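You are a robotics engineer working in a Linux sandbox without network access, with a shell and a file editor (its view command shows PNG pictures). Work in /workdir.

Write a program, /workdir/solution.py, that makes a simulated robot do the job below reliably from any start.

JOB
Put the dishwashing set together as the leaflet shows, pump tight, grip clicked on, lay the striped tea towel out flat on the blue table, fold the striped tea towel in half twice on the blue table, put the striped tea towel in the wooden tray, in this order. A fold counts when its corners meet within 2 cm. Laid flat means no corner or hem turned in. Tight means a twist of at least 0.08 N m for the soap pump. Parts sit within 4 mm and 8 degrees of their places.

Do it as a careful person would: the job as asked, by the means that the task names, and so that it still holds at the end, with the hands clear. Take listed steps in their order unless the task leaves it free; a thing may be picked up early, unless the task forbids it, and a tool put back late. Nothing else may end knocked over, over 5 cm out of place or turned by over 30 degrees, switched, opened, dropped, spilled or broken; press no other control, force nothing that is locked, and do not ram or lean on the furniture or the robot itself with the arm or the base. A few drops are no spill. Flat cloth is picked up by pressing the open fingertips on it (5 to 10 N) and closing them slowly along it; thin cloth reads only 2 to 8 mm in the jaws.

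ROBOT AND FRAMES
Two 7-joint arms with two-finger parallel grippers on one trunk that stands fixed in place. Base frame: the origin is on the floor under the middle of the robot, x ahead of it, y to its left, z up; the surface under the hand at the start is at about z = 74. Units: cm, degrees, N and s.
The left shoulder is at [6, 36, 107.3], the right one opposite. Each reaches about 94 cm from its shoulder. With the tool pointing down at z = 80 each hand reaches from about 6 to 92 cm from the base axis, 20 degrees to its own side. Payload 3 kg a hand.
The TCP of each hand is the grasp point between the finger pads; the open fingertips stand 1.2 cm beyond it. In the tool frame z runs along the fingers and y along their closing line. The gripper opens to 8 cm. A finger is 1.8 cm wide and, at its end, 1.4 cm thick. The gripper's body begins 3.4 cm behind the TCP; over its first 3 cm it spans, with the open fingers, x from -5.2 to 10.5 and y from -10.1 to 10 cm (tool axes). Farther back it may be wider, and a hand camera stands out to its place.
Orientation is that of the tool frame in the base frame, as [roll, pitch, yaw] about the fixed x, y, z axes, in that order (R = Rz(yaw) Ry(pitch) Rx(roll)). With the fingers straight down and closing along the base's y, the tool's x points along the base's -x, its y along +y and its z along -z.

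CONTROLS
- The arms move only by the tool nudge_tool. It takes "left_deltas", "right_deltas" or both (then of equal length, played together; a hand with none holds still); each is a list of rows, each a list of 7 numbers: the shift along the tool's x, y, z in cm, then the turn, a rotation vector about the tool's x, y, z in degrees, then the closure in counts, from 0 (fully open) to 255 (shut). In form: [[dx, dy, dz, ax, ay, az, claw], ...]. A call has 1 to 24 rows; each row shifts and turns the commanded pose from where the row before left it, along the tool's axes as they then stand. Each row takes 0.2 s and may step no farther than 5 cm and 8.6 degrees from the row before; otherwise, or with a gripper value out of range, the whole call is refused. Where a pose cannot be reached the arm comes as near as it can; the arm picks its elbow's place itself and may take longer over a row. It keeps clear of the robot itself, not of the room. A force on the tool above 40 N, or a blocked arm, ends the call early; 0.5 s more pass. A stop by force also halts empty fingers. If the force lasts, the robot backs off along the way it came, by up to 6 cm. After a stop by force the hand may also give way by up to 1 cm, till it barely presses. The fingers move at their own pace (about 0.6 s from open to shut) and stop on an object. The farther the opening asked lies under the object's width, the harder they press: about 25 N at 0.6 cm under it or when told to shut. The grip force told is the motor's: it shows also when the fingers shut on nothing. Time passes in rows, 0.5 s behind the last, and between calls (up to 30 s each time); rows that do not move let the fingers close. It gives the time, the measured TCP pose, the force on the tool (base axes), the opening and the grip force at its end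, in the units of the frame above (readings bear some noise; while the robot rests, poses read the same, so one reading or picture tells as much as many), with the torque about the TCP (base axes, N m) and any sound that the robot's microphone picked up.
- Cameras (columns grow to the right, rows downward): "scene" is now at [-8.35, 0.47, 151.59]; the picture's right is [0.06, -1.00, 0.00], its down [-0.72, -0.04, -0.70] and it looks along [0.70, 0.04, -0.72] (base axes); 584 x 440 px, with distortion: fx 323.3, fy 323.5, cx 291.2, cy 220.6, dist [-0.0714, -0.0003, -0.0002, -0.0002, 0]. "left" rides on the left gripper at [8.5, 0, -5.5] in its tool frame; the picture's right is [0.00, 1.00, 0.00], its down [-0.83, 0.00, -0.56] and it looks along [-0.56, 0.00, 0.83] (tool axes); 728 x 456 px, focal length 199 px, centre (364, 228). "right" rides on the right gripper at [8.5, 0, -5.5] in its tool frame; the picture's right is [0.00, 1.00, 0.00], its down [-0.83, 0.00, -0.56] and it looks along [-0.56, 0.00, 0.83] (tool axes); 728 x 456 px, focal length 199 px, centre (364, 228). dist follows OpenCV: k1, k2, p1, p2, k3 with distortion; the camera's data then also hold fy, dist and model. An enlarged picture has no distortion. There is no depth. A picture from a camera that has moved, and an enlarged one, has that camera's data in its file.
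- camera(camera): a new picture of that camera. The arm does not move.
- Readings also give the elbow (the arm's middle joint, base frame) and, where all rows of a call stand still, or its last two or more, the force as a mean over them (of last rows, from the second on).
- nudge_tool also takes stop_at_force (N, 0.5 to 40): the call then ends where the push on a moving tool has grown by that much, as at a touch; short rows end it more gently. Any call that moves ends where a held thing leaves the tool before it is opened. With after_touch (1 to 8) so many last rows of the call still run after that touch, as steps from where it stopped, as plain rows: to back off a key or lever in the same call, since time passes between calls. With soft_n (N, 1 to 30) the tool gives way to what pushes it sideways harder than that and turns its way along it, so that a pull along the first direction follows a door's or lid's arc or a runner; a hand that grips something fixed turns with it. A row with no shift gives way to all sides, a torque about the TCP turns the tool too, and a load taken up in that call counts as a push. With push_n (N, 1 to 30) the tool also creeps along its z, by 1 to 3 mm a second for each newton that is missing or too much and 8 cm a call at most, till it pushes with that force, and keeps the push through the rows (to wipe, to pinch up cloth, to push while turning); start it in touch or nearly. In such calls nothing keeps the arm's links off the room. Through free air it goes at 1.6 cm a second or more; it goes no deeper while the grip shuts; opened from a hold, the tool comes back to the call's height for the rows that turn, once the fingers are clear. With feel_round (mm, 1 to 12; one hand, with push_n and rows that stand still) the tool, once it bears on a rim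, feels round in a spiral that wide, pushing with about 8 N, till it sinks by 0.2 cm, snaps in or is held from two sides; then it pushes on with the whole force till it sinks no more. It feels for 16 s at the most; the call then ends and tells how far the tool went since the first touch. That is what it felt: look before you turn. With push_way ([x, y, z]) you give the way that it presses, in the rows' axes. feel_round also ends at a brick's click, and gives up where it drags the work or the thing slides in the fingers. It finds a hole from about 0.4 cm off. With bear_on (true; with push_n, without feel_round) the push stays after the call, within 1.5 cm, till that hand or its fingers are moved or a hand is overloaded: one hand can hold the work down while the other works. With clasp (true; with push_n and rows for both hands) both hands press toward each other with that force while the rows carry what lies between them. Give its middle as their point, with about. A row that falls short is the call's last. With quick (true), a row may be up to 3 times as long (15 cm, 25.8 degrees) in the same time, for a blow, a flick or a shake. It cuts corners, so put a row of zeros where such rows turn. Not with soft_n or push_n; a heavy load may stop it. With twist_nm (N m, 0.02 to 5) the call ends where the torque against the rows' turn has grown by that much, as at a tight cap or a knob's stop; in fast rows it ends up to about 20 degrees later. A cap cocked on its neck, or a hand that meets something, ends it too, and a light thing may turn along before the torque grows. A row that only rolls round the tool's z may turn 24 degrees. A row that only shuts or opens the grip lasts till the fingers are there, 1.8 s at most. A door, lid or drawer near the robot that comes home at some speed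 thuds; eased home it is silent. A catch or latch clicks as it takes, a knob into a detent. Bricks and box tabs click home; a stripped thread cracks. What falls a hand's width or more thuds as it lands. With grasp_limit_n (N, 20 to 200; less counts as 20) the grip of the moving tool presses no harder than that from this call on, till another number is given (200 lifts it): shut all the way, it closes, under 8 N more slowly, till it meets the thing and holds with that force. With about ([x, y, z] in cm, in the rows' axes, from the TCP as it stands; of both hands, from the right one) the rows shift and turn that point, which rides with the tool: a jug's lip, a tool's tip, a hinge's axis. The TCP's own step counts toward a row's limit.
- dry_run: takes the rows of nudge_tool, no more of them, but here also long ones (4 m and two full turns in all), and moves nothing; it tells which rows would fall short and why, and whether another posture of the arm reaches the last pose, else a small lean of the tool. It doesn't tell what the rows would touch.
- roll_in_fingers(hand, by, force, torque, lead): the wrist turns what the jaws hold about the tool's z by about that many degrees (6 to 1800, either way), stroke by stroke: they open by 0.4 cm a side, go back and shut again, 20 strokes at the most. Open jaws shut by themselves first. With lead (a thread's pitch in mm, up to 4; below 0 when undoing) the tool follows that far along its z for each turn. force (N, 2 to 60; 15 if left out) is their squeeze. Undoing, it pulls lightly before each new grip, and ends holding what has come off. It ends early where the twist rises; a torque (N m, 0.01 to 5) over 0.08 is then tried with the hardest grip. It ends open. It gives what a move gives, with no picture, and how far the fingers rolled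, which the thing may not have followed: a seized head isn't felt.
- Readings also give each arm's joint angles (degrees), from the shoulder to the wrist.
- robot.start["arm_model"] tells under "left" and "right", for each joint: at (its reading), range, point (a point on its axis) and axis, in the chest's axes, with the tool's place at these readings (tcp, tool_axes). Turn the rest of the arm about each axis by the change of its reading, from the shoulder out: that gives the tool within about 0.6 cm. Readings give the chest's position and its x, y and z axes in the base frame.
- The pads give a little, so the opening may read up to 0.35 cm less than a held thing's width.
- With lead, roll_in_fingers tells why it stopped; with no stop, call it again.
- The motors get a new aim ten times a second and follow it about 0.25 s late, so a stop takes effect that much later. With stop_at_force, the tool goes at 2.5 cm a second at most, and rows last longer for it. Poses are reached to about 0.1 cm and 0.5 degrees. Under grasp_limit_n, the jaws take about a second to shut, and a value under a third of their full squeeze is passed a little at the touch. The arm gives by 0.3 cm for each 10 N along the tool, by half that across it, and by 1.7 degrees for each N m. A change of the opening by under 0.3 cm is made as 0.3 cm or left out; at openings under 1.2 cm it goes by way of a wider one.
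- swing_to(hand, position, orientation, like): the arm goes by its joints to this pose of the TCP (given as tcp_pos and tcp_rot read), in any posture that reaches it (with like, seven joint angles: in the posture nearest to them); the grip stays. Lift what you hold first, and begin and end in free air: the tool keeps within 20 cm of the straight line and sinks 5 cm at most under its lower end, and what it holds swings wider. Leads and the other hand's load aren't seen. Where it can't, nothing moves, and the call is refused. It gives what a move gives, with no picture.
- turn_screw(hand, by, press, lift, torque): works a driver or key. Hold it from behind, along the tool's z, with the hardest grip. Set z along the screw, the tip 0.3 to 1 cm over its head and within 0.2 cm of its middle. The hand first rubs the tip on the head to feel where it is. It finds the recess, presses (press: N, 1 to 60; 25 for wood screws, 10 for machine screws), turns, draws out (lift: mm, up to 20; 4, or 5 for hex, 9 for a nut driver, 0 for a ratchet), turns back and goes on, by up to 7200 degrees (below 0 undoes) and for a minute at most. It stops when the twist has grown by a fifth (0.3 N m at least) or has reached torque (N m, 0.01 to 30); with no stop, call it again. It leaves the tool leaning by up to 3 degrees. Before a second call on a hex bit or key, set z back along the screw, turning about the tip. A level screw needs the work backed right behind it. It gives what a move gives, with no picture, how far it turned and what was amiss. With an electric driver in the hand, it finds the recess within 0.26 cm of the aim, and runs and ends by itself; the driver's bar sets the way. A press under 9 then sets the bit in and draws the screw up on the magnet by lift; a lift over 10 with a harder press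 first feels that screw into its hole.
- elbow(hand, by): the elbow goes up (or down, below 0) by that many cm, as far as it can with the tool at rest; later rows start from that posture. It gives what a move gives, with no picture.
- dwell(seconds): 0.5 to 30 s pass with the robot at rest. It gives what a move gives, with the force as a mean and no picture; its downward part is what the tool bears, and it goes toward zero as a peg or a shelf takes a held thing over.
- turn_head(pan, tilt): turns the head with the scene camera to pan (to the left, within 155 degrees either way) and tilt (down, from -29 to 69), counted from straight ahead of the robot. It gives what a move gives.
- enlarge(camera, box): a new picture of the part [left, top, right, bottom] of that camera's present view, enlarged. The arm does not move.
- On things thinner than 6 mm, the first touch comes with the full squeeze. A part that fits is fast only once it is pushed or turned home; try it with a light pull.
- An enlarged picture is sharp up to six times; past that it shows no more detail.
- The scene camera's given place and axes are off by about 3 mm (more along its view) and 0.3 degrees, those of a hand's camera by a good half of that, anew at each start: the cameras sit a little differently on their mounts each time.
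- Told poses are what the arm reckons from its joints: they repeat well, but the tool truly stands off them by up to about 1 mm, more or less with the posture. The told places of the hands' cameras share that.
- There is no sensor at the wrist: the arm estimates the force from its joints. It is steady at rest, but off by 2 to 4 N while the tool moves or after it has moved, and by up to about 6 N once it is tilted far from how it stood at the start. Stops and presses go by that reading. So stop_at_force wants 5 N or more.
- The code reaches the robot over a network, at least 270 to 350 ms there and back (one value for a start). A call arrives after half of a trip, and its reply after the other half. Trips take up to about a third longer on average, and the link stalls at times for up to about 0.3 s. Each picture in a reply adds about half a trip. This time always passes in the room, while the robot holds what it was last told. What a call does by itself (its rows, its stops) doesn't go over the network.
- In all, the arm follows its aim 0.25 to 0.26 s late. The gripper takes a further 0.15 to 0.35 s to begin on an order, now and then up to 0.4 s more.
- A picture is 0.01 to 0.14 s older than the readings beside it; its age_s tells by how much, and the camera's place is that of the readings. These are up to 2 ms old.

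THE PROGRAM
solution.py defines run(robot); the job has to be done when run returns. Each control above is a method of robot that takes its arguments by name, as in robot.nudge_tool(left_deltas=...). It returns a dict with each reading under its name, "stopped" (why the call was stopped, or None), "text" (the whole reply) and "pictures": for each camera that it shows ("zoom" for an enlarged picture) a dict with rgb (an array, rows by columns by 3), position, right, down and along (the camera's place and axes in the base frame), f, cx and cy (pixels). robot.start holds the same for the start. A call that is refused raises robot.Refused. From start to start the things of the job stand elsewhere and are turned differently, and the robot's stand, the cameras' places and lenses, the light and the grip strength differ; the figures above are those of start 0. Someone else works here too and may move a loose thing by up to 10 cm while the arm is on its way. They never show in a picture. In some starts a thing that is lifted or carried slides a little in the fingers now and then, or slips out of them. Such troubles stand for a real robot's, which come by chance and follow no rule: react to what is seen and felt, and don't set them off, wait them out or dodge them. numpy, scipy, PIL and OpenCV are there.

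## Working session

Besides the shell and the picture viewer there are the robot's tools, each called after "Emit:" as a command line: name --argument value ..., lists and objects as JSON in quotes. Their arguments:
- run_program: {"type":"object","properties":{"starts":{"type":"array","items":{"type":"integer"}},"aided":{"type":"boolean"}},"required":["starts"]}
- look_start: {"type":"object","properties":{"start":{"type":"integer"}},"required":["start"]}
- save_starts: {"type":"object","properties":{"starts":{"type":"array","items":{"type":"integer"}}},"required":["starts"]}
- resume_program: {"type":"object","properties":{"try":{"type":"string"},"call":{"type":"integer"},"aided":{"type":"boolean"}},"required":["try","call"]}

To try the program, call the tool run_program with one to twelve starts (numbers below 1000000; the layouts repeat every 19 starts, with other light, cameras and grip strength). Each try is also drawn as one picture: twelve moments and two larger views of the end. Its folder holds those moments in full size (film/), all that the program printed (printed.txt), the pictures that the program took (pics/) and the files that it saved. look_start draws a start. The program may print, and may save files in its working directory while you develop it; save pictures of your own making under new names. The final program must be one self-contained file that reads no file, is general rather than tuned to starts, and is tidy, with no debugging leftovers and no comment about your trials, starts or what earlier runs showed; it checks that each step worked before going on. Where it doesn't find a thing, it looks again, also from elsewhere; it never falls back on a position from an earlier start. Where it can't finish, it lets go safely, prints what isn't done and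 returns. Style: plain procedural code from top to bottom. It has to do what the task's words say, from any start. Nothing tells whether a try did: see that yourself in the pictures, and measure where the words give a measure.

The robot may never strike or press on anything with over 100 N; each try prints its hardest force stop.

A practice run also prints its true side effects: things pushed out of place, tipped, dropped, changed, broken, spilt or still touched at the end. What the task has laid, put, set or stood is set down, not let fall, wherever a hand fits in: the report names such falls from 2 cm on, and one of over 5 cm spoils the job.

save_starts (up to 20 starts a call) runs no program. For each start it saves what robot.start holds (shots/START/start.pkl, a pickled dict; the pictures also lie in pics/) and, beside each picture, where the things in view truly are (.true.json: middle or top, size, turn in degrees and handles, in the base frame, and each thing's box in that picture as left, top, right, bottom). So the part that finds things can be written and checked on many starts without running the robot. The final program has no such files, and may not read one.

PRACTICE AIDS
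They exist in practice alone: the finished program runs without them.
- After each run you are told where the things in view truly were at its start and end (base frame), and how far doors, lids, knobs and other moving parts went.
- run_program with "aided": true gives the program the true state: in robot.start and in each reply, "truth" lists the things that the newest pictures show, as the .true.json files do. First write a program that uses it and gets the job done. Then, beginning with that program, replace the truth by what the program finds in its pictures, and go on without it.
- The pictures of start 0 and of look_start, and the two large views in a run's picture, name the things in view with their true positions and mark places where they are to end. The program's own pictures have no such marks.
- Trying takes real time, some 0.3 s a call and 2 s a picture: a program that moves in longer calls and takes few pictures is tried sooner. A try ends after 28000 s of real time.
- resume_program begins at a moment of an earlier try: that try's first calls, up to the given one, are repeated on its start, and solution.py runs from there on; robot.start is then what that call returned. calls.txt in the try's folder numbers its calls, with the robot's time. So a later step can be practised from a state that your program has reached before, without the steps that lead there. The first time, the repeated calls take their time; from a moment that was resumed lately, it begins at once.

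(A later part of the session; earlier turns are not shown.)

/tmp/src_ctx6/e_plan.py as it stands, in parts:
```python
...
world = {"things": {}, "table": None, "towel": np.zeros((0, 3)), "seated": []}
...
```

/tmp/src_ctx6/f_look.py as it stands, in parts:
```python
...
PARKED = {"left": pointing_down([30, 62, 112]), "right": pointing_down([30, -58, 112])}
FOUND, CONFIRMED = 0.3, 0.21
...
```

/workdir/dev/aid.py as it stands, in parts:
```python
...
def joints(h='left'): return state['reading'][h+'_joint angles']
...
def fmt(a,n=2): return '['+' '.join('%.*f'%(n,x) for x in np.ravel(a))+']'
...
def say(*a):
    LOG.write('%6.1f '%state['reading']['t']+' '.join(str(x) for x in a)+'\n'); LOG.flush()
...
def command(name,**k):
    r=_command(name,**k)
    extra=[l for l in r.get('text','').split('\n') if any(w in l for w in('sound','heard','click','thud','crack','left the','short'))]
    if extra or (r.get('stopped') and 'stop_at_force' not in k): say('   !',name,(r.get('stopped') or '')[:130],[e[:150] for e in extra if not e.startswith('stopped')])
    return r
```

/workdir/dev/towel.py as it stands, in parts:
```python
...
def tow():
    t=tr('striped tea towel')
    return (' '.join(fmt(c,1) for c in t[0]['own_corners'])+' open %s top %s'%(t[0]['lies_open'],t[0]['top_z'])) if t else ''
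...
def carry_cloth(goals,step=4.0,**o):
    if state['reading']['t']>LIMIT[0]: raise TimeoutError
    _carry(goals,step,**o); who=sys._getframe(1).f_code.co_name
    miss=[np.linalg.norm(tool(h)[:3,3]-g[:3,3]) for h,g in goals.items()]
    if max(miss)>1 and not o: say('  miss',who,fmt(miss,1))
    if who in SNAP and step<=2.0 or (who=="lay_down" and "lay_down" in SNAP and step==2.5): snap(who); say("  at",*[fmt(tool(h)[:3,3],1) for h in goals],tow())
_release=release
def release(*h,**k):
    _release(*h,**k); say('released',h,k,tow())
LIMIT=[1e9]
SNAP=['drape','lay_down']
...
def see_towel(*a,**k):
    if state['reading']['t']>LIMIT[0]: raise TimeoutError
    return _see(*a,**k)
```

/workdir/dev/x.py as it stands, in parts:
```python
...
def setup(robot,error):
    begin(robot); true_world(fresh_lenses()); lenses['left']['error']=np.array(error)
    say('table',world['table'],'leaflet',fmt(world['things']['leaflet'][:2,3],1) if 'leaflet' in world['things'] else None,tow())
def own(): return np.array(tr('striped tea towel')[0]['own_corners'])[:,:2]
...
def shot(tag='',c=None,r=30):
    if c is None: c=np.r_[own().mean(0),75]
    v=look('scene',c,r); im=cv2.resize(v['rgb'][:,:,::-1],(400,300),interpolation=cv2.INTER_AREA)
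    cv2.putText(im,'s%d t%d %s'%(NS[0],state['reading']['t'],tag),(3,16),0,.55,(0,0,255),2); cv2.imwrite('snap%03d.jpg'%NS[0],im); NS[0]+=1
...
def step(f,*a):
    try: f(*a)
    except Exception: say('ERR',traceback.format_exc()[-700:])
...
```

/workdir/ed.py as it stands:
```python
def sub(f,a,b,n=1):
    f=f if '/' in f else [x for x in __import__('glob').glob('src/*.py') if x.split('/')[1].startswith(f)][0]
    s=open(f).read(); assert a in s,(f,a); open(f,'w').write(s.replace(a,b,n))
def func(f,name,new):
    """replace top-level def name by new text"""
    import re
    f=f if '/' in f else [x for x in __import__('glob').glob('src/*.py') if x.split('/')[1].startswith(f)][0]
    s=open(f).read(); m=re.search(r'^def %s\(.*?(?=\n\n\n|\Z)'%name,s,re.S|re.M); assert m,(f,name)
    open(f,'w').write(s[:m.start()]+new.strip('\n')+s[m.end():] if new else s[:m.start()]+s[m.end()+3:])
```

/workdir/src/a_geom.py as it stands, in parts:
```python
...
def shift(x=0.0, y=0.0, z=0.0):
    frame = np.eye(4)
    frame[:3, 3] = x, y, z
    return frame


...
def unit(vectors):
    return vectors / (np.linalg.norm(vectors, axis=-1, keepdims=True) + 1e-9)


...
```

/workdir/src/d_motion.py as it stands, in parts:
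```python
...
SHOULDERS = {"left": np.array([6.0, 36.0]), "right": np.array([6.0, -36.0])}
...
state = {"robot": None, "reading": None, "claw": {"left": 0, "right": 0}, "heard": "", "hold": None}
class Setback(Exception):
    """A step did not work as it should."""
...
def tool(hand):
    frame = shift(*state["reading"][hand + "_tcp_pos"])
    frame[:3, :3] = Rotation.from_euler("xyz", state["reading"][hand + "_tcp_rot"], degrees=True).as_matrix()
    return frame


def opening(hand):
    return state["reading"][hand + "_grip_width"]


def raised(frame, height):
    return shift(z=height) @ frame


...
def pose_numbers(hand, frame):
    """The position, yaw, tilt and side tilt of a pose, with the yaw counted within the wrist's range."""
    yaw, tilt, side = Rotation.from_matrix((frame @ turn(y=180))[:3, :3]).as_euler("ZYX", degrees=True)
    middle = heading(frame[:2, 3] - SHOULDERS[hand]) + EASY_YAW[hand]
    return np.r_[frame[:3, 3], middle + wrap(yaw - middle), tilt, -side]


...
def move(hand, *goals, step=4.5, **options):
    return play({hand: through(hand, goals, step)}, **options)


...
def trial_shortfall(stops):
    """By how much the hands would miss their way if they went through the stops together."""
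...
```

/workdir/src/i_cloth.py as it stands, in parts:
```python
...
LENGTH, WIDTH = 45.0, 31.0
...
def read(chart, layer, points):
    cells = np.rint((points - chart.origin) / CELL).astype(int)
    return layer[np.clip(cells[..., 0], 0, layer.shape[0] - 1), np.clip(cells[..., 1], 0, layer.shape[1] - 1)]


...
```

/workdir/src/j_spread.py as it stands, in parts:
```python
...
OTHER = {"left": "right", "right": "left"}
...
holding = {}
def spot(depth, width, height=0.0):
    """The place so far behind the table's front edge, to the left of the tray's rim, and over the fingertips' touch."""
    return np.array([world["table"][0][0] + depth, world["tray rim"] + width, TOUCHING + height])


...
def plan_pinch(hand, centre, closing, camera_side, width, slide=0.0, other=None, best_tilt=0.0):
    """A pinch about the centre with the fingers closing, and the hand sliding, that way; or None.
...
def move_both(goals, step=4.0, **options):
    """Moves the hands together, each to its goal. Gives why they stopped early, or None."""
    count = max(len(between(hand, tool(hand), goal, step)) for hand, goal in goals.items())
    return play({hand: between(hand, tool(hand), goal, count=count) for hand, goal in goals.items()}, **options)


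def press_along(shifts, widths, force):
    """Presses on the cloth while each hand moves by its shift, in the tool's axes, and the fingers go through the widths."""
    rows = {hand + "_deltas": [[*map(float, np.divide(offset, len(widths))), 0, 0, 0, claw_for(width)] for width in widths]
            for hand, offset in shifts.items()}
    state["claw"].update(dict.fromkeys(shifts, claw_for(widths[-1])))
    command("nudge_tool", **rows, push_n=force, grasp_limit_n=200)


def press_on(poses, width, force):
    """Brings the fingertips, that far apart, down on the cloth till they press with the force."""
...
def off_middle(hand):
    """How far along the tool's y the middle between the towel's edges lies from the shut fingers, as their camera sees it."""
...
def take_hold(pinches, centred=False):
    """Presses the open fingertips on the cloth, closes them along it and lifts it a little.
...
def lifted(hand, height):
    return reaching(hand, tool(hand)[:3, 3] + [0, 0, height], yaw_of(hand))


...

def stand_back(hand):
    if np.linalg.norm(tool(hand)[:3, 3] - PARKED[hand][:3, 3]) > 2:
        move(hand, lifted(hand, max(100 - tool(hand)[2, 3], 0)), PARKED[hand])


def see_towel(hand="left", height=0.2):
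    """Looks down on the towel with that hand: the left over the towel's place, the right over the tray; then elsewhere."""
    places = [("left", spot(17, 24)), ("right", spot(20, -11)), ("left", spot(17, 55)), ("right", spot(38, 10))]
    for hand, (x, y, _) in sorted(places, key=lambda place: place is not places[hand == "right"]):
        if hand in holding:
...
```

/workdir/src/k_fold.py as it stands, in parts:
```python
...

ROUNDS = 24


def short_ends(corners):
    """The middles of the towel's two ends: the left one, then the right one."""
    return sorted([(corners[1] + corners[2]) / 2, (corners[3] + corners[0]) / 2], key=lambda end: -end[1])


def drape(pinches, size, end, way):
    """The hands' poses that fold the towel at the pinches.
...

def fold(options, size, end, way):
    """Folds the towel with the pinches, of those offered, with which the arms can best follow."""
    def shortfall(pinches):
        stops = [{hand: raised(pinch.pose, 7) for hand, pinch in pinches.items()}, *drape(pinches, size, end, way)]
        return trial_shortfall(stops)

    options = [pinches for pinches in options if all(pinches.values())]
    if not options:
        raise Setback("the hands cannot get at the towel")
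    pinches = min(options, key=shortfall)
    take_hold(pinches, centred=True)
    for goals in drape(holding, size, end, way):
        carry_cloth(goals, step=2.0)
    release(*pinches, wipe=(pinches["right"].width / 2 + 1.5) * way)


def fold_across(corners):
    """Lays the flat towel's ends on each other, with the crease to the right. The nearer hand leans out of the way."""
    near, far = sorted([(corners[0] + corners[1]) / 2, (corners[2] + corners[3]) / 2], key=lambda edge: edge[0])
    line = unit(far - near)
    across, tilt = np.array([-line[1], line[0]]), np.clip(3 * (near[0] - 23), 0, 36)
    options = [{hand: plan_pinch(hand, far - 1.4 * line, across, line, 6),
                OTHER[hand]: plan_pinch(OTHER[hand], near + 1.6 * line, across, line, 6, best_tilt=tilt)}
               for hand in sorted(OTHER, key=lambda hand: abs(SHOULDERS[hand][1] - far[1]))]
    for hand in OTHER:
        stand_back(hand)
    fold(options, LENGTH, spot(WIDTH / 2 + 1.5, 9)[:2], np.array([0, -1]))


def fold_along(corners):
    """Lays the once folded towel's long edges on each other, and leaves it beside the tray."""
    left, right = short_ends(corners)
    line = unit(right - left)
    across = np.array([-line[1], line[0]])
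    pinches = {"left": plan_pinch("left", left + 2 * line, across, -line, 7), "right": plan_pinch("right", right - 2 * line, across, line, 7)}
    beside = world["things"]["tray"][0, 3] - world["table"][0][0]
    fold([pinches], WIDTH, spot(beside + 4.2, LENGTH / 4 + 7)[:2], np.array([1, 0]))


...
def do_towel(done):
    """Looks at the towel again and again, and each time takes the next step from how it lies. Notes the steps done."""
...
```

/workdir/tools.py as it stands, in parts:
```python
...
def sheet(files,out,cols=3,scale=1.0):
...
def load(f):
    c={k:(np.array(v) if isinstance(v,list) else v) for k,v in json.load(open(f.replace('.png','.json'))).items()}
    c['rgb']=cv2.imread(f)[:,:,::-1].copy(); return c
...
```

View /workdir/v.png

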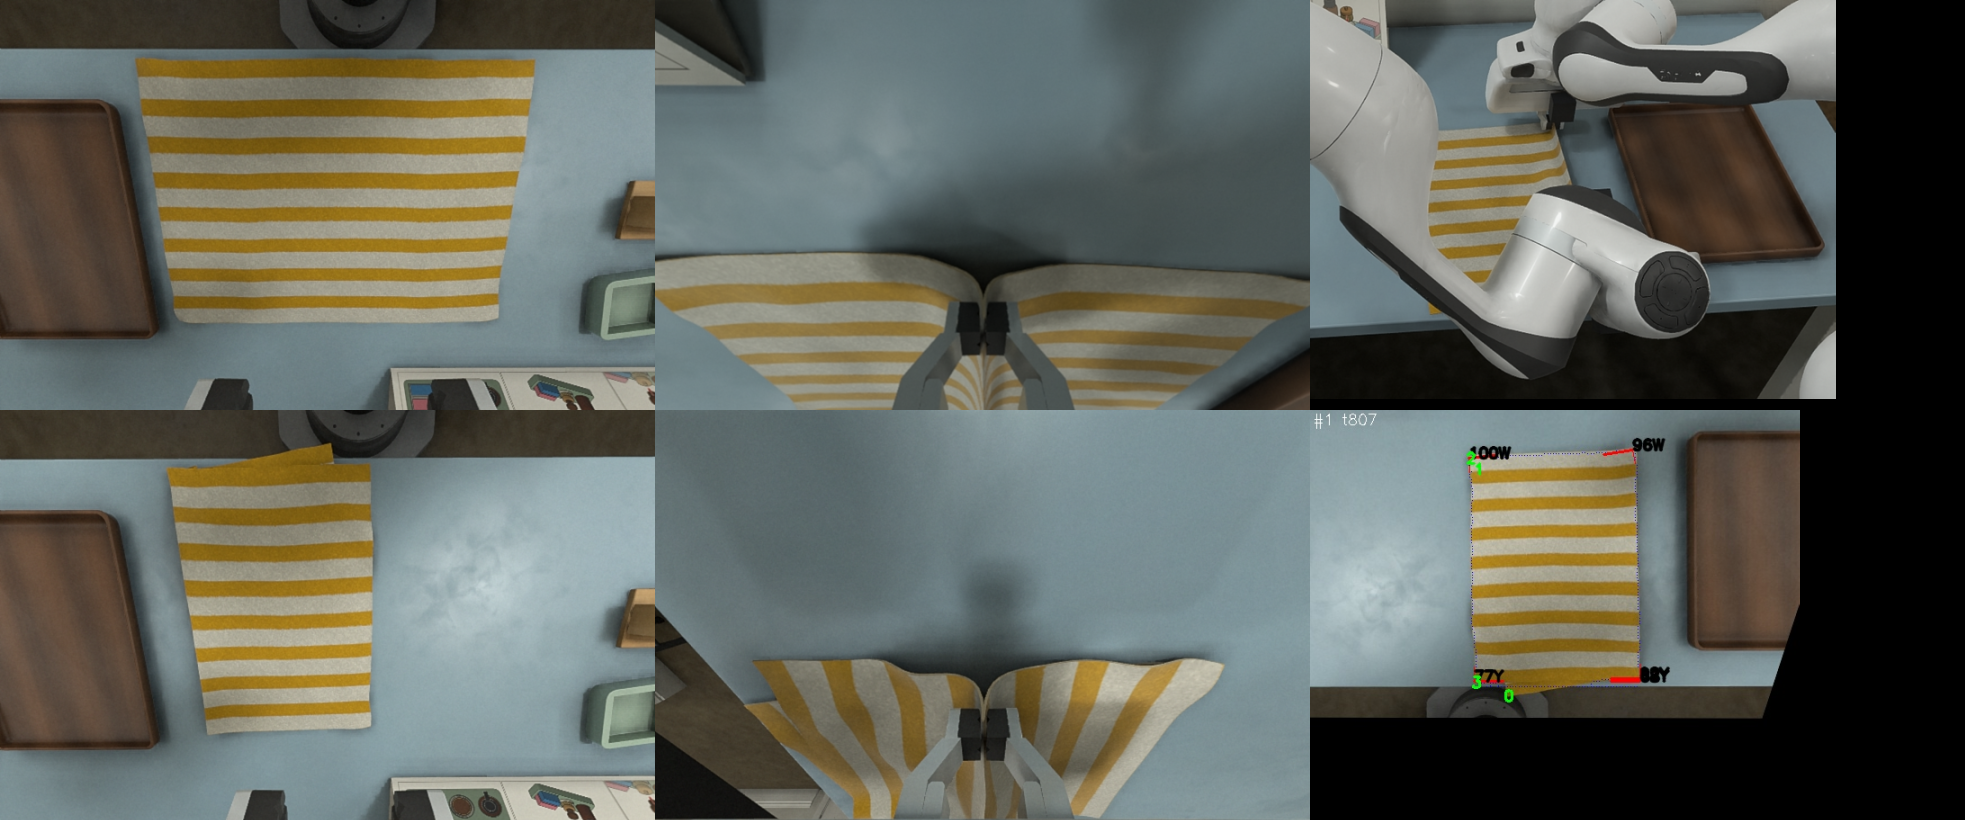

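```bash
cd /workdir && rm -f v.png; python -c "
from tools import *
d='runs/026_start18/pics/'
sheet([d+'%d_zoom.png'%k for k in (338,340,342,344)],'v.png',2,1.2)"; python -c "
import json;print(json.load(open('runs/026_start18/pics/338_zoom.json')))"
```

```text
{'position': [46.0, -6.03, 87.73], 'right': [0.006, -1.0, 0.0002], 'down': [-0.9993, -0.0059, -0.0358], 'along': [0.0358, -0.0, -0.9993], 'f': 234.6, 'cx': 364.6, 'cy': 269.0, 'age_s': 0.067}
```

View /workdir/v.png

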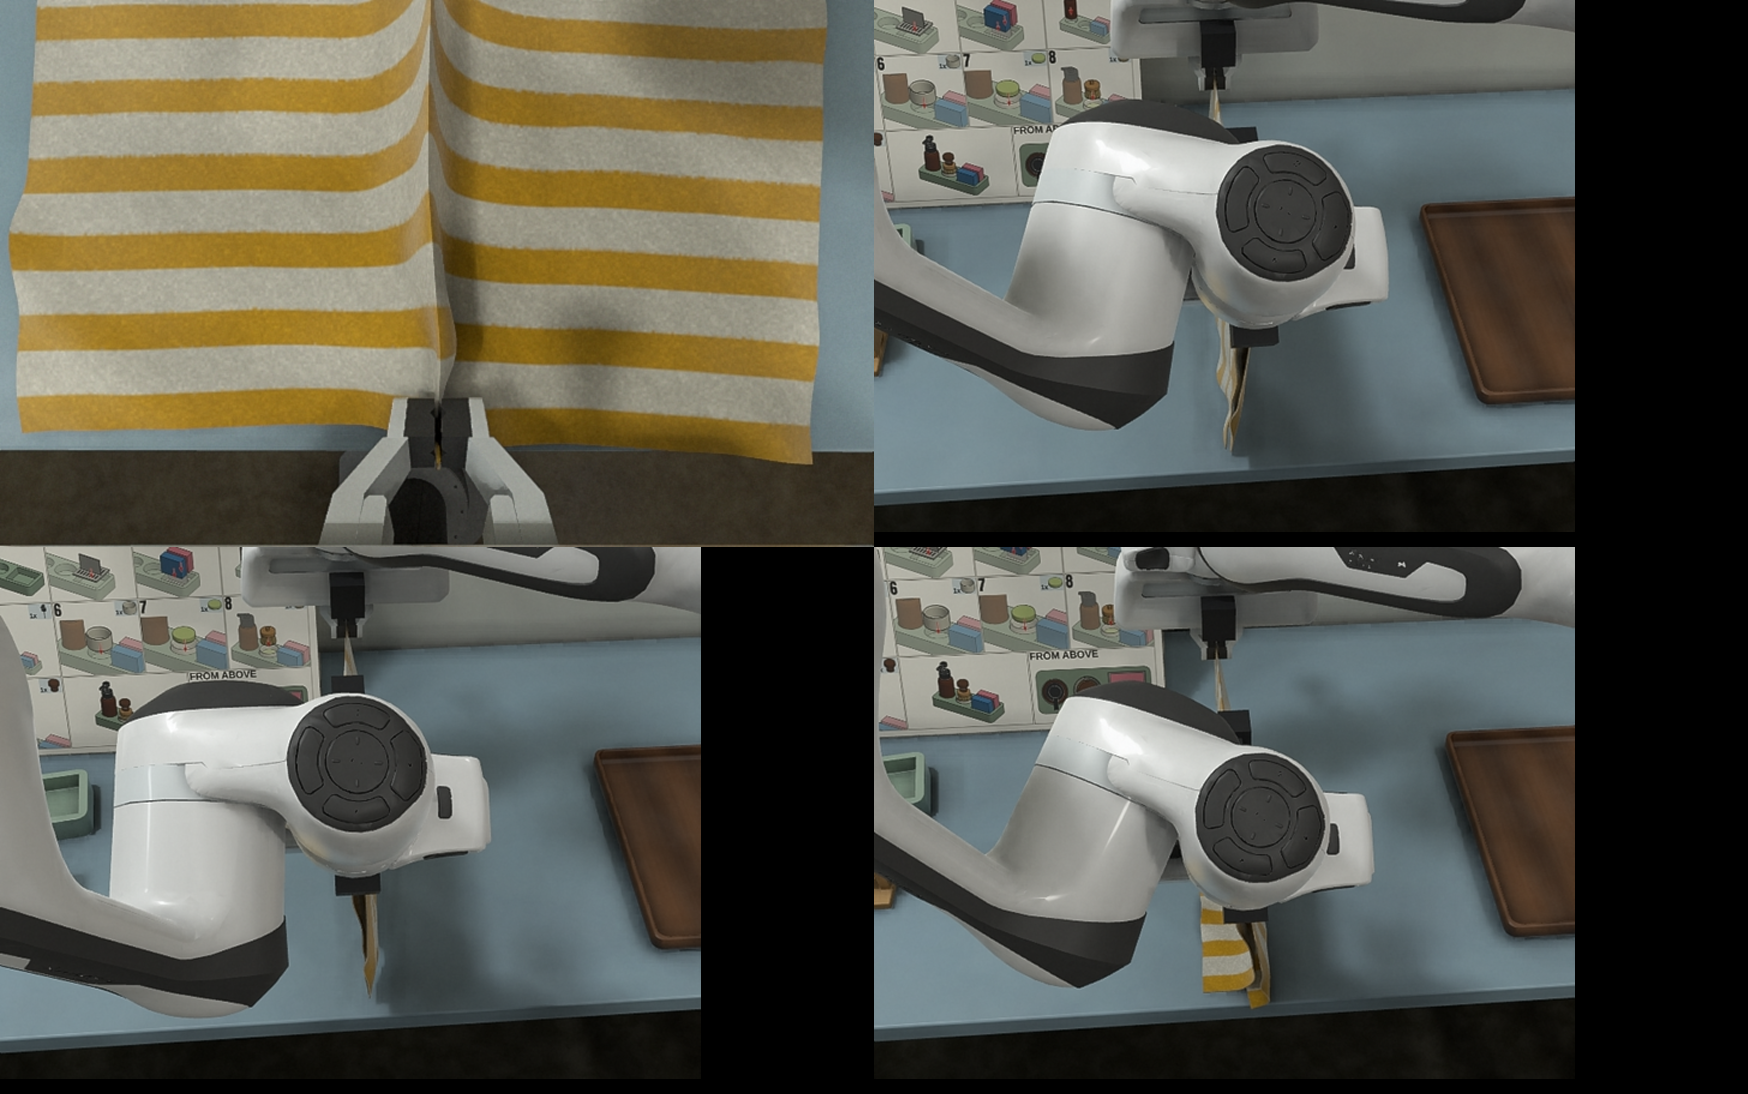

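```bash
cd /workdir && sed -n 1,70p src/f_look.py && cat > dev/e17.py <<'E'
def q(tag): say('  q',tag,fmt(joints('left'),0),fmt(joints('right'),0))
def run(robot):
    setup(robot,[0.06,-0.03,-0.42]); world['things']['leaflet']=shift(80,23,74); q('start')
    for h in OTHER: stand_back(h)
    q('parked')
    for h in OTHER:
        s=1 if h=='left' else -1; P=PARKED[h]
        try:
            r=command('swing_to',hand=h,position=P[:3,3].tolist(),orientation=Rotation.from_matrix(P[:3,:3]).as_euler('xyz',degrees=True).tolist(),like=[-45,-25,0,145,0,58,-45]); say(r['text'][:200].replace('\n',' | '))
        except Setback as e: say(e)
        q('swung')
    def plan(tilt,inset=1.6,w=6):
        c=own(); near,far=(c[0]+c[3])/2,(c[1]+c[2])/2; line=unit(far-near); across=np.array([-line[1],line[0]])
        return {'right':plan_pinch('right',far-1.4*line,across,line,w),'left':plan_pinch('left',near+inset*line,across,line,w,best_tilt=tilt)}
    ok=[]
    for tilt in (0,6,12,18,24):
        P=plan(tilt); say('tilt',tilt); ok.append(trial_shortfall([{h:raised(p.pose,7) for h,p in P.items()},{h:p.pose for h,p in P.items()}]))
    low=next((t for t,o in zip((0,6,12,18,24),ok) if o==0),24)
    for tilt,w,n in ((low,6,8),(36,6,8),(low,6,8),(18,5,4),(low,5,4),(30,5,4)):
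        P=plan(max(tilt,low),w=w); c0=own()
        press_on({h:p.pose for h,p in P.items()},w,8); q('pressed'); c1=own()
        press_along({h:(0,0,0) for h in P},np.linspace(w,0,n+1)[1:],8); c2=own()
        say('TRIAL tilt',max(tilt,low),'w',w,'n',n,'open',opening('left'),opening('right'),'press',fmt((c1-c0)[:,1],1),'draw near R,L %.1f %.1f far R,L %.1f %.1f'%((c2-c1)[0,1],-(c2-c1)[3,1],(c2-c1)[1,1],-(c2-c1)[2,1]))
        move_both({h:raised(tool(h),5) for h in P},step=1.5); c3=own()
        say('  lifted true off near %.2f far %.2f'%((c3[0,1]+c3[3,1])/2-tool('left')[1,3],(c3[1,1]+c3[2,1])/2-tool('right')[1,3]),'seen',off_middle('left'),off_middle('right'))
        move_both({h:raised(tool(h),-5) for h in P},step=1.0,stop_at_force=6)
        press_along({h:(0,0,0) for h in P},[0]*3,6)
        press_along({h:(0,0,0) for h in P},np.linspace(0,w+1,8)[1:],6); press_along({h:(0,0,0) for h in P},[w+1]*2,6)
        move_both({h:raised(tool(h),7) for h in P}); say('  undone',fmt((own()-c0)[:,1],1),tow())
    for h in OTHER: stand_back(h)
    see_towel()
E
./mk.sh a-k dev/aid.py dev/towel.py dev/x.py dev/e17.py
```

```text
# ---------------------------------------------------------------- looking

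PARTS = ["stand", "pink pad", "blue pad", "bottle", "cake", "brush head", "brush grip", "insert", "cup", "pump"]
PARKED = {"left": pointing_down([30, 62, 112]), "right": pointing_down([30, -58, 112])}
FOUND, CONFIRMED = 0.3, 0.21
HAND_SHOWS_FROM_ROW = 386
lenses = {}


def learn_lenses():
    """Notes each camera's lens, and how it sits on its carrier."""
    for camera, picture in state["reading"]["pictures"].items():
        frame = shift(*picture["position"])
        frame[:3, :3] = np.transpose([picture["right"], picture["down"], picture["along"]])
        lenses[camera] = dict(mount=frame if camera == "scene" else inverse(tool(camera)) @ frame, error=np.zeros(3),
                              f=picture["f"], cx=picture["cx"], cy=picture["cy"], size=picture["rgb"].shape[1::-1])


def look(camera, centre=None, radius=None):
    """An enlarged view of a ball round the centre; without one, of all that the camera sees."""
    lens = lenses[camera]
    carrier = np.eye(4) if camera == "scene" else tool(camera)
    size = np.array(lens["size"])
    room = size if camera == "scene" else size * [1, HAND_SHOWS_FROM_ROW / size[1]]
    middle, half = room / 2, size / 2 * room[1] / size[1]
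    if centre is not None:
        x, y, depth = apply(inverse(carrier @ lens["mount"]), centre)
        depth = max(depth, 2.0)
        half = size / size[1] * np.clip(lens["f"] * radius * np.linalg.norm([x, y, depth]) / depth ** 2, size[1] / 12, half[1])
        middle = np.clip([lens["cx"] + lens["f"] * x / depth, lens["cy"] + lens["f"] * y / depth], half, room - half)
    picture = state["robot"].enlarge(camera=camera, box=[int(edge) for edge in np.r_[middle - half, middle + half]])
    blockers = [] if camera == "scene" else [(hand_model(opening(camera)), carrier)]
    view = as_view(picture["pictures"]["zoom"], blockers, lens.get("table_blueness"))
    lens.setdefault("table_blueness", view["table_blueness"])
    view.update(axes=carrier[:3, :3], position=view["position"] + carrier[:3, :3] @ lens["error"])
    return view


def middle_of(name, frame=None):
    points = MODELS[name]["points"]
    return apply(world["things"][name] if frame is None else frame, (points.min(0) + points.max(0)) / 2)


def radius_of(name):
    return np.linalg.norm(np.ptp(MODELS[name]["points"], axis=0)) / 2


def bodies(*but):
    return [(MODELS[name], frame) for name, frame in world["things"].items() if name not in but]


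def set_place(name, frame):
    """Notes a thing's place. What sits in the organizer goes with it."""
    for part in world["seated"] if name == "organizer" else []:
        world["things"][part] = frame @ inverse(world["things"][name]) @ world["things"][part]
    world["things"][name] = frame


def park(*hands):
    for hand in hands:
        here = tool(hand)
        move(hand, raised(here, max(100 - here[2, 3], 0)), PARKED[hand])


def overhead(hand, x, y, height=30.0):
    """A pose from which the hand's camera looks straight down on the place, or as nearly as the arm reaches."""
    offset = np.array([x + 7, y]) - SHOULDERS[hand]
    return pointing_down([*SHOULDERS[hand] + unit(offset) * min(np.linalg.norm(offset), 70), TABLE + height], tilt=17)


2224 solution.py
```

Emit:
resume_program --try "022_start18" --call 268 --aided true

```text
start 18: the program ran to its end; ended at 953 s after 107 calls; force stops 2, the hardest at 40 N; side effects: st grid on the floor; st pad1 on the floor; st pad2 on the floor; st bottle on the floor; st pump on the floor; st soap on the floor; picture: runs/027_start18/film.png
truly, at the start (base frame, cm): stoneware organizer middle [71.6, 26.5, 75.5], turned -102.0 degrees; drain insert middle [58.0, 20.5, 76.3], turned -15.0 degrees; scouring pad middle [64.9, 45.8, 76.5], turned -130.0 degrees; scouring pad middle [47.2, 13.4, 76.5], turned -122.0 degrees; amber soap bottle middle [70.8, -2.8, 79.1], turned 87.0 degrees; brush cup middle [47.3, -3.6, 75.4], turned 3.0 degrees; dish soap cake middle [54.3, 8.9, 74.6], turned -20.0 degrees; pot brush head middle [47.1, 21.9, 76.3], turned -96.0 degrees; soap pump middle [51.2, 6.6, 76.2], turned 33.0 degrees; pot brush grip middle [61.5, -1.3, 75.8], turned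 40.0 degrees; striped tea towel middle [68.0, -15.7, 76.7], its own corners [[69.4, -14.0, 74.3], [78.9, -8.5, 76.7], [66.7, -10.9, 79.8], [62.1, -27.8, 74.1]], 16% lying open; blue table top [69.9, -5.0, 74.0], turned -90.0 degrees; tray top [60.0, -42.0, 74.5], turned -90.0 degrees; pump stand middle [57.5, 34.0, 78.2], turned -90.0 degrees; wooden tray middle [60.0, -42.0, 75.1], turned -90.0 degrees
truly, at the end (base frame, cm): stoneware organizer middle [68.9, 40.0, 75.5], turned -82.0 degrees; drain insert middle [37.2, 67.5, 2.8], turned 31.0 degrees; scouring pad middle [41.8, 75.5, 2.9], turned 154.0 degrees; amber soap bottle middle [55.7, 70.5, 2.9], turned 90.0 degrees; pot brush head middle [38.6, 71.0, 2.8], turned 133.0 degrees; striped tea towel middle [56.4, -6.1, 74.5], its own corners [[37.3, -18.9, 73.4], [68.1, -25.2, 74.1], [74.8, 6.0, 74.6], [44.4, 12.3, 74.1]], 72% lying open; blue table top [69.9, -5.0, 74.0], turned -90.0 degrees; tray top [60.0, -42.0, 74.5], turned -90.0 degrees; wooden tray middle [60.0, -42.0, 75.1], turned -90.0 degrees
```

```bash
cd /workdir; cat runs/027_start18/log.txt | cut -c1-210
```

```text
 715.2 table ((39.9, 99.9), (-65.0, 55.0)) leaflet None [41.1 -28.3 74.3] [72.5 -28.3 74.1] [72.1 16.7 74.5] [41.1 16.4 74.1] open 0.99 top 74.6
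 715.2   q start [-121 -52 126 51 45 107 21] [30 -74 -48 145 -46 99 4]
 722.2   q parked [-57 -38 9 146 6 72 -52] [30 -74 -48 145 -46 99 4]
 723.6 t: 723.6 | left_tcp_pos: [29.95, 61.97, 112.0] | left_tcp_rot: [-179.9, -0.3, -179.8] | left_contact_force: [1.0, -1.1, 1.0] | left_ft_torque: [0.05, 0.12, 0.04] | left_grip_width: 5.96 | left_gripper_fo
 723.6   q swung [-45 -37 -2 146 -1 71 -46] [30 -74 -48 145 -46 99 4]
 726.8 t: 726.8 | left_tcp_pos: [29.97, 61.98, 112.0] | left_tcp_rot: [-179.9, -0.3, -179.8] | left_contact_force: [2.3, -1.2, 1.1] | left_ft_torque: [0.07, 0.26, -0.03] | left_grip_width: 5.96 | left_gripper_f
 726.8   q swung [-46 -37 -2 146 -1 71 -46] [-42 -43 -0 150 -0 73 -42]
 726.8 tilt 0
 726.8 trial every row is in reach
 726.8 tilt 6
 726.8 trial every row is in reach
 726.8 tilt 12
 726.8 trial every row is in reach
 726.8 tilt 18
 726.8 trial every row is in reach
 726.8 tilt 24
 726.8 trial every row is in reach
 747.5 pressed r z75.38 F9.0 l z75.43 F7.3
 747.5   q pressed [27 37 20 122 -28 25 -111] [8 58 21 81 -26 45 -142]
 753.1 TRIAL tilt 0 w 6 n 8 open 0.25 0.25 press [0.0 0.0 0.0 0.0] draw near R,L 2.0 2.3 far R,L 2.6 2.1
 754.9 middle left [nan nan nan 6.1 19.8 nan nan 6.1 nan nan nan] [nan nan nan 0.3 0.1 nan nan 0.2 nan nan nan]
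 754.9 middle right [19.8 19.6 19.5 19.9 20.3 20.1 19.5 nan nan nan nan] [0.1 -0.2 -0.3 -0.1 0.2 -0.1 0.2 nan nan nan nan]
 754.9   lifted true off near -0.06 far 0.15 seen 0.1999999999999993 0.0
 768.2   undone [0.7 2.0 -1.2 -3.1] [41.6 -27.6 74.5] [72.7 -26.3 74.1] [71.5 15.5 74.5] [40.9 13.3 74.1] open 0.92 top 76.1
 778.7 pressed r z75.40 F9.1 l z75.65 F9.9
 778.7   q pressed [57 35 -5 122 -87 27 -42] [8 58 22 81 -27 46 -144]
 789.0 TRIAL tilt 36 w 6 n 8 open 0.28 0.25 press [0.0 0.0 0.1 0.0] draw near R,L 2.0 -1.0 far R,L -0.5 5.0
 790.8 middle left [nan 19.2 18.2 15.0 nan nan 18.9 15.0 5.7 nan 19.2] [nan nan nan nan nan nan 5.5 nan nan nan 5.6]
 790.8 middle right [20.9 21.6 21.9 21.7 21.2 17.2 nan nan nan nan nan] [1.7 2.2 2.5 2.5 2.3 0.2 nan nan nan nan nan]
 790.8   lifted true off near 0.81 far -2.58 seen 5.549999999999979 2.2749999999999915
 807.4   undone [2.1 -0.4 -9.0 -1.0] [39.8 -25.5 74.3] [71.2 -26.7 74.1] [76.7 6.5 74.5] [46.4 12.3 74.1] open 0.81 top 77.4
 817.2 pressed r z75.39 F8.9 l z75.42 F7.1
 817.2   q pressed [25 40 21 117 -30 28 -119] [5 58 21 81 -25 45 -139]
 822.3 TRIAL tilt 0 w 6 n 8 open 0.25 0.34 press [-0.2 0.0 -0.2 1.2] draw near R,L 1.3 1.8 far R,L 2.5 2.5
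 824.0 middle left [nan nan 6.8 12.8 nan nan 6.5 14.5 nan nan 5.9] [nan nan nan 2.8 nan nan nan 3.4 nan nan nan]
 824.0 middle right [14.9 14.6 14.4 14.5 14.7 14.3 nan nan nan nan nan] [0.1 0.0 -0.0 -0.0 0.1 0.0 nan nan nan nan nan]
 824.0   lifted true off near 0.10 far -0.06 seen 2.524999999999991 0.04999999999999982
 839.5   undone [-0.4 -0.1 -1.2 1.0] [40.3 -25.9 74.4] [71.3 -26.8 74.1] [76.5 5.3 74.6] [46.8 13.3 74.1] open 0.81 top 77.4
 848.9 pressed r z75.56 F7.7 l z75.62 F9.0
 848.9   q pressed [40 36 4 122 -62 14 -86] [4 57 22 82 -26 45 -137]
 851.9    ! nudge_tool stopped in row 3 (right hand): the held thing left the tool; the commanded pose is now the measured one []
 851.9 TRIAL tilt 18 w 5 n 4 open 1.15 1.09 press [0.0 0.0 0.0 0.0] draw near R,L 1.5 0.8 far R,L 1.3 0.1
 854.1 middle left [nan nan nan nan nan 7.7 18.1 nan nan 7.4 nan] [nan nan nan nan nan nan 2.7 nan nan nan nan]
 854.1 middle right [16.5 16.2 16.2 16.4 16.3 15.9 nan nan nan nan nan] [-0.1 -0.4 -0.3 -0.2 -0.2 4.8 nan nan nan nan nan]
 854.1   lifted true off near 0.12 far 0.38 seen 2.64999999999999 -0.24999999999999822
 865.6   undone [0.6 2.2 0.3 -2.0] [41.0 -25.3 74.2] [72.5 -24.6 74.1] [75.2 5.6 74.8] [44.8 11.3 74.1] open 0.74 top 77.1
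 874.5 pressed r z75.51 F7.1 l z75.41 F9.8
 874.5   q pressed [24 40 23 117 -32 29 -115] [4 58 23 81 -27 46 -140]
 882.5 TRIAL tilt 0 w 5 n 4 open 0.34 0.17 press [0.0 0.0 0.0 0.0] draw near R,L 0.1 0.2 far R,L -1.2 -0.0
 884.7 middle left [nan nan nan 5.6 8.4 18.0 nan nan nan 17.8 nan] [nan nan nan nan -4.8 nan nan nan nan 6.0 nan]
 884.7 middle right [17.2 17.7 17.7 17.4 16.8 nan nan nan nan nan nan] [0.8 1.0 0.9 0.9 nan nan nan nan nan nan nan]
 884.7   lifted true off near 0.33 far -1.00 seen 2.424999999999992 0.9249999999999967
 891.8    ! nudge_tool stopped in row 1 (right hand): the force on the tool passed its limit at 40 N (the readings are from after the stop); the commande []
 893.2    ! nudge_tool stopped in row 1 (right hand): the force on the tool passed its limit at 40 N (the readings are from after the stop); the commande []
 894.7   undone [1.3 -1.3 -0.5 -0.4] [38.7 -24.0 74.1] [70.1 -25.9 74.1] [74.4 5.1 74.7] [44.0 10.9 74.1] open 0.74 top 78.1
 904.5 pressed r z75.50 F7.7 l z75.62 F7.5
 904.5   q pressed [47 35 0 122 -94 19 -50] [2 55 23 87 -27 43 -136]
 912.9 TRIAL tilt 30 w 5 n 4 open 0.31 0.0 press [0.0 0.0 0.0 0.0] draw near R,L 1.1 -0.6 far R,L -1.3 0.9
 914.5    ! nudge_tool stopped in row 4 (right hand): the held thing left the tool; the commanded pose is now the measured one []
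 914.5 middle left [nan nan nan nan nan nan 5.9 nan nan nan nan] [nan nan nan nan nan nan nan nan nan nan nan]
 914.5 middle right [17.8 18.1 18.7 18.6 18.0 14.8 nan nan nan nan nan] [0.8 1.0 1.3 1.2 1.0 -0.4 nan nan nan nan nan]
 914.5   lifted true off near 1.11 far -1.42 seen -0.3749999999999991 1.0499999999999958
 926.1   undone [5.1 0.7 0.9 1.4] [37.3 -18.9 73.4] [68.1 -25.2 74.1] [74.8 6.0 74.6] [44.4 12.3 74.1] open 0.72 top 77.7
 927.6    ! nudge_tool  ['left hand out of reach, approached as far as the arm can: row 3 (row 3: the arm would meet the other arm; short by 0.5 cm and 1.0 degrees)']
 929.2    ! nudge_tool  ['left hand out of reach, approached as far as the arm can: row 3 (row 3: the arm would meet the other arm; short by 1.4 cm and 4.0 degrees)']
 951.9 chart #0 area 0.47 [37.3 -18.9 73.4] [68.1 -25.2 74.1] [74.8 6.0 74.6] [44.4 12.3 74.1] open 0.72 top 77.7
```

```bash
cd /workdir
python - <<'P'
from ed import *
func('j','off_middle','')
func('j','take_hold','''def take_hold(pinches):
    """Presses the open fingertips on the cloth, closes them along it and lifts it a little.

    A pinch that has caught too little is smoothed out and made anew.
    """
    if not all(pinches.values()):
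        raise Setback("the hands cannot get at the towel")
    holding.update(pinches)
    hands, width = list(pinches), max(pinch.width for pinch in pinches.values())
    for force in (8, 10, 10):
        for hand, pinch in pinches.items():
            note("take", hand, fmt(pose_numbers(hand, pinch.pose), 1), pinch.slide, width)
        press_on({hand: pinch.pose for hand, pinch in pinches.items()}, width, force)
        if press_along({hand: (0, pinch.slide, 0) for hand, pinch in pinches.items()}, np.linspace(width, 0, 9)[1:], force):
            press_along(dict.fromkeys(pinches, (0, 0, 0)), [0] * 3, force)
        note("pinch", *pinches)
        pinches = {hand: pinch for hand, pinch in pinches.items() if opening(hand) < 0.15}
        if not pinches:
            return carry_cloth({hand: raised(tool(hand), 3) for hand in hands}, step=1.5)
        press_along({hand: (0, -0.8 * pinch.slide, 0) for hand, pinch in pinches.items()}, np.linspace(0, 0.8 * width, 6)[1:], 5)
        move_both({hand: raised(tool(hand), 4) for hand in pinches})
    raise Setback("the fingers got no good hold of the towel")
''')
sub('j','''    command("nudge_tool", **rows, push_n=force, grasp_limit_n=200)''','''    return command("nudge_tool", **rows, push_n=force, grasp_limit_n=200)["stopped"]''')
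sub('j','''    """Presses on the cloth while each hand moves by its shift, in the tool's axes, and the fingers go through the widths."""''','''    """Presses on the cloth while each hand moves by its shift, in the tool's axes, and the fingers go through the widths.

    Gives why that stopped early, or None.
    """''')
func('j','stand_back','''def stand_back(hand):
    """Parks the hand, and untwists its arm."""
    pose = PARKED[hand]
    if np.linalg.norm(tool(hand)[:3, 3] - pose[:3, 3]) > 2:
        move(hand, lifted(hand, max(100 - tool(hand)[2, 3], 0)), pose)
    if abs(state["reading"][hand + "_joint angles"][2]) > 15:
        command("swing_to", hand=hand, position=pose[:3, 3].tolist(), like=UNTWISTED,
                orientation=Rotation.from_matrix(pose[:3, :3]).as_euler("xyz", degrees=True).tolist())
''')
sub('f_look','FOUND, CONFIRMED','UNTWISTED = [-45, -40, 0, 148, 0, 72, -45]\nFOUND, CONFIRMED')
func('k','fold','''def fold(options, size, end, way):
    """Folds the towel with the first of the offered pinches with which the arms can follow."""
    def shortfall(pinches):
        stops = drape(pinches, size, end, way)
        return trial_shortfall([stops[0], {hand: pinch.pose for hand, pinch in pinches.items()}, *stops])

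    options = [pinches for pinches in options if all(pinches.values())]
    if not options:
        raise Setback("the hands cannot get at the towel")
    pinches = min(options, key=shortfall)
    take_hold(pinches)
    for goals in drape(pinches, size, end, way):
        carry_cloth(goals, step=2.0)
    release(*pinches, wipe=(pinches["right"].width / 2 + 1.5) * way)
''')
func('k','fold_across','''def fold_across(corners):
    """Lays the flat towel's ends on each other, with the crease to the right. The nearer hand may lean out of the way."""
    way = np.array([0, -1])
    near, far = sorted(corners.reshape(2, 2, 2).mean(1) - UNDER_HALF_LEAD * way, key=lambda edge: edge[0])
    line = unit(far - near)
    across = np.array([-line[1], line[0]])
    options = [{hand: plan_pinch(hand, far - 1.4 * line, across, line, 6),
                OTHER[hand]: plan_pinch(OTHER[hand], near + 1.5 * line, across, line, 6, best_tilt=tilt)}
               for tilt in (0, 12, 24, 36) for hand in sorted(OTHER, key=lambda hand: abs(SHOULDERS[hand][1] - far[1]))]
    fold(options, LENGTH, spot(WIDTH / 2 + 2, 9)[:2], way)
''')
func('k','fold_along','''def fold_along(corners):
    """Lays the once folded towel's long edges on each other, and leaves it beside the tray."""
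    way = np.array([1, 0])
    left, right = short_ends(corners) - UNDER_HALF_LEAD * way
    line = unit(right - left)
    across = np.array([-line[1], line[0]])
    pinches = {"left": plan_pinch("left", left + 2 * line, across, -line, 7), "right": plan_pinch("right", right - 2 * line, across, line, 7)}
    fold([pinches], WIDTH, np.array([world["things"]["tray"][0, 3] + 4.2, spot(0, LENGTH / 4 + 7)[1]]), way)
''')
sub('k','''    options = [pinches for pinches in options if all''','''    for hand in OTHER:
        stand_back(hand)
    options = [pinches for pinches in options if all''')
sub('k','ROUNDS = 24\n','ROUNDS = 24\nUNDER_HALF_LEAD = 0.4\n')
s=open('dev/towel.py').read()
s=s.replace('''say("  at",*[fmt(tool(h)[:3,3],1) for h in goals],tow())''','''say("  at",*[fmt(tool(h)[:3,3],1) for h in goals],tow(),'q',*[fmt(joints(h)[:3],0) for h in goals])''')
open('dev/towel.py','w').write(s)
P
cat > dev/e15.py <<'E'
def survey_layouts():
    keep=dict(world); keep['things']=dict(world['things']); global fold,note
    f0,n0=fold,note; note=lambda *a:None
    def fake(options,size,end,way):
        res=[]
        for P in options:
            if not all(P.values()): res.append('-'); continue
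            stops=drape(P,size,end,way); res.append('%s%d/%d:%.1f'%(list(P)[0][0],*[pose_numbers(h,p.pose)[4] for h,p in P.items()],trial_shortfall([stops[0],{h:p.pose for h,p in P.items()},*stops])))
        say(LAY,*res)
    fold=fake
    for LAY in [(40,-42),(45,-42),(40,-27),(25,-37),(25,-32),(40,-62),(30,-52),(45,-32),(35,-47),(30,-32),(40,-32)]:
        f,ty=LAY; world['table']=(f,f+60),(ty-23,ty+97); world['tray rim']=ty+11; world['things']={'tray':shift(f+20,ty,74),'leaflet':shift(f+39,ty+11+(44 if ty==-52 else 53),74)}
        fold_across(np.array([spot(1.5,2.5),spot(1.5,47.5),spot(32.5,47.5),spot(32.5,2.5)])[:,:2])
        fold_along(np.array([spot(2,6),spot(2,28.5),spot(33,28.5),spot(33,6)])[:,:2])
    fold,note=f0,n0; world.update(keep)
def run(robot):
    setup(robot,[0.06,-0.03,-0.42])
    for h in OTHER: stand_back(h)
    step(survey_layouts); LIMIT[0]=state['reading']['t']+225
    world['things']['leaflet']=shift(80,23,74); done=set(); SNAP[:]=['fold','put_in_tray']
    try: do_towel(done)
    except TimeoutError: pass
    say('DONE',done,tow()); shot('end')
E
sed -i 's/^    return sorted(\[(corners\[1\] + corners\[2\]) \/ 2, (corners\[3\] + corners\[0\]) \/ 2\], key=lambda end: -end\[1\])/    return np.array(sorted([(corners[1] + corners[2]) \/ 2, (corners[3] + corners[0]) \/ 2], key=lambda end: -end[1]))/' src/k_fold.py
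./mk.sh a-k dev/aid.py dev/towel.py dev/x.py dev/e15.py
```

```text
2212 solution.py
```

Emit:
resume_program --try "022_start18" --call 268 --aided true

```text
start 18: the program ran to its end; ended at 954 s after 183 calls; force stops 0; side effects: st grid on the floor; st pad1 on the floor; st pad2 on the floor; st bottle on the floor; st pump on the floor; st soap on the floor; picture: runs/028_start18/film.png
truly, at the start (base frame, cm): stoneware organizer middle [71.6, 26.5, 75.5], turned -102.0 degrees; drain insert middle [58.0, 20.5, 76.3], turned -15.0 degrees; scouring pad middle [64.9, 45.8, 76.5], turned -130.0 degrees; scouring pad middle [47.2, 13.4, 76.5], turned -122.0 degrees; amber soap bottle middle [70.8, -2.8, 79.1], turned 87.0 degrees; brush cup middle [47.3, -3.6, 75.4], turned 3.0 degrees; dish soap cake middle [54.3, 8.9, 74.6], turned -20.0 degrees; pot brush head middle [47.1, 21.9, 76.3], turned -96.0 degrees; soap pump middle [51.2, 6.6, 76.2], turned 33.0 degrees; pot brush grip middle [61.5, -1.3, 75.8], turned 40.0 degrees; striped tea towel middle [68.0, -15.7, 76.7], its own corners [[69.4, -14.0, 74.3], [78.9, -8.5, 76.7], [66.7, -10.9, 79.8], [62.1, -27.8, 74.1]], 16% lying open; blue table top [69.9, -5.0, 74.0], turned -90.0 degrees; tray top [60.0, -42.0, 74.5], turned -90.0 degrees; pump stand middle [57.5, 34.0, 78.2], turned -90.0 degrees; wooden tray middle [60.0, -42.0, 75.1], turned -90.0 degrees
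truly, at the end (base frame, cm): stoneware organizer middle [68.9, 40.0, 75.5], turned -82.0 degrees; drain insert middle [37.2, 67.5, 2.8], turned 31.0 degrees; scouring pad middle [42.8, 79.5, 1.7], turned 155.0 degrees; scouring pad middle [41.8, 75.5, 2.9], turned 154.0 degrees; amber soap bottle middle [55.7, 70.5, 2.9], turned 90.0 degrees; pot brush head middle [38.6, 71.0, 2.8], turned 133.0 degrees; striped tea towel middle [60.3, -20.1, 76.3], its own corners [[58.0, -6.7, 74.6], [58.3, -7.1, 74.1], [62.0, -10.2, 74.1], [57.6, -13.1, 75.5]], 24% lying open; blue table top [69.9, -5.0, 74.0], turned -90.0 degrees; tray top [60.0, -42.0, 74.5], turned -90.0 degrees; wooden tray middle [60.0, -42.0, 75.1], turned -90.0 degrees
```

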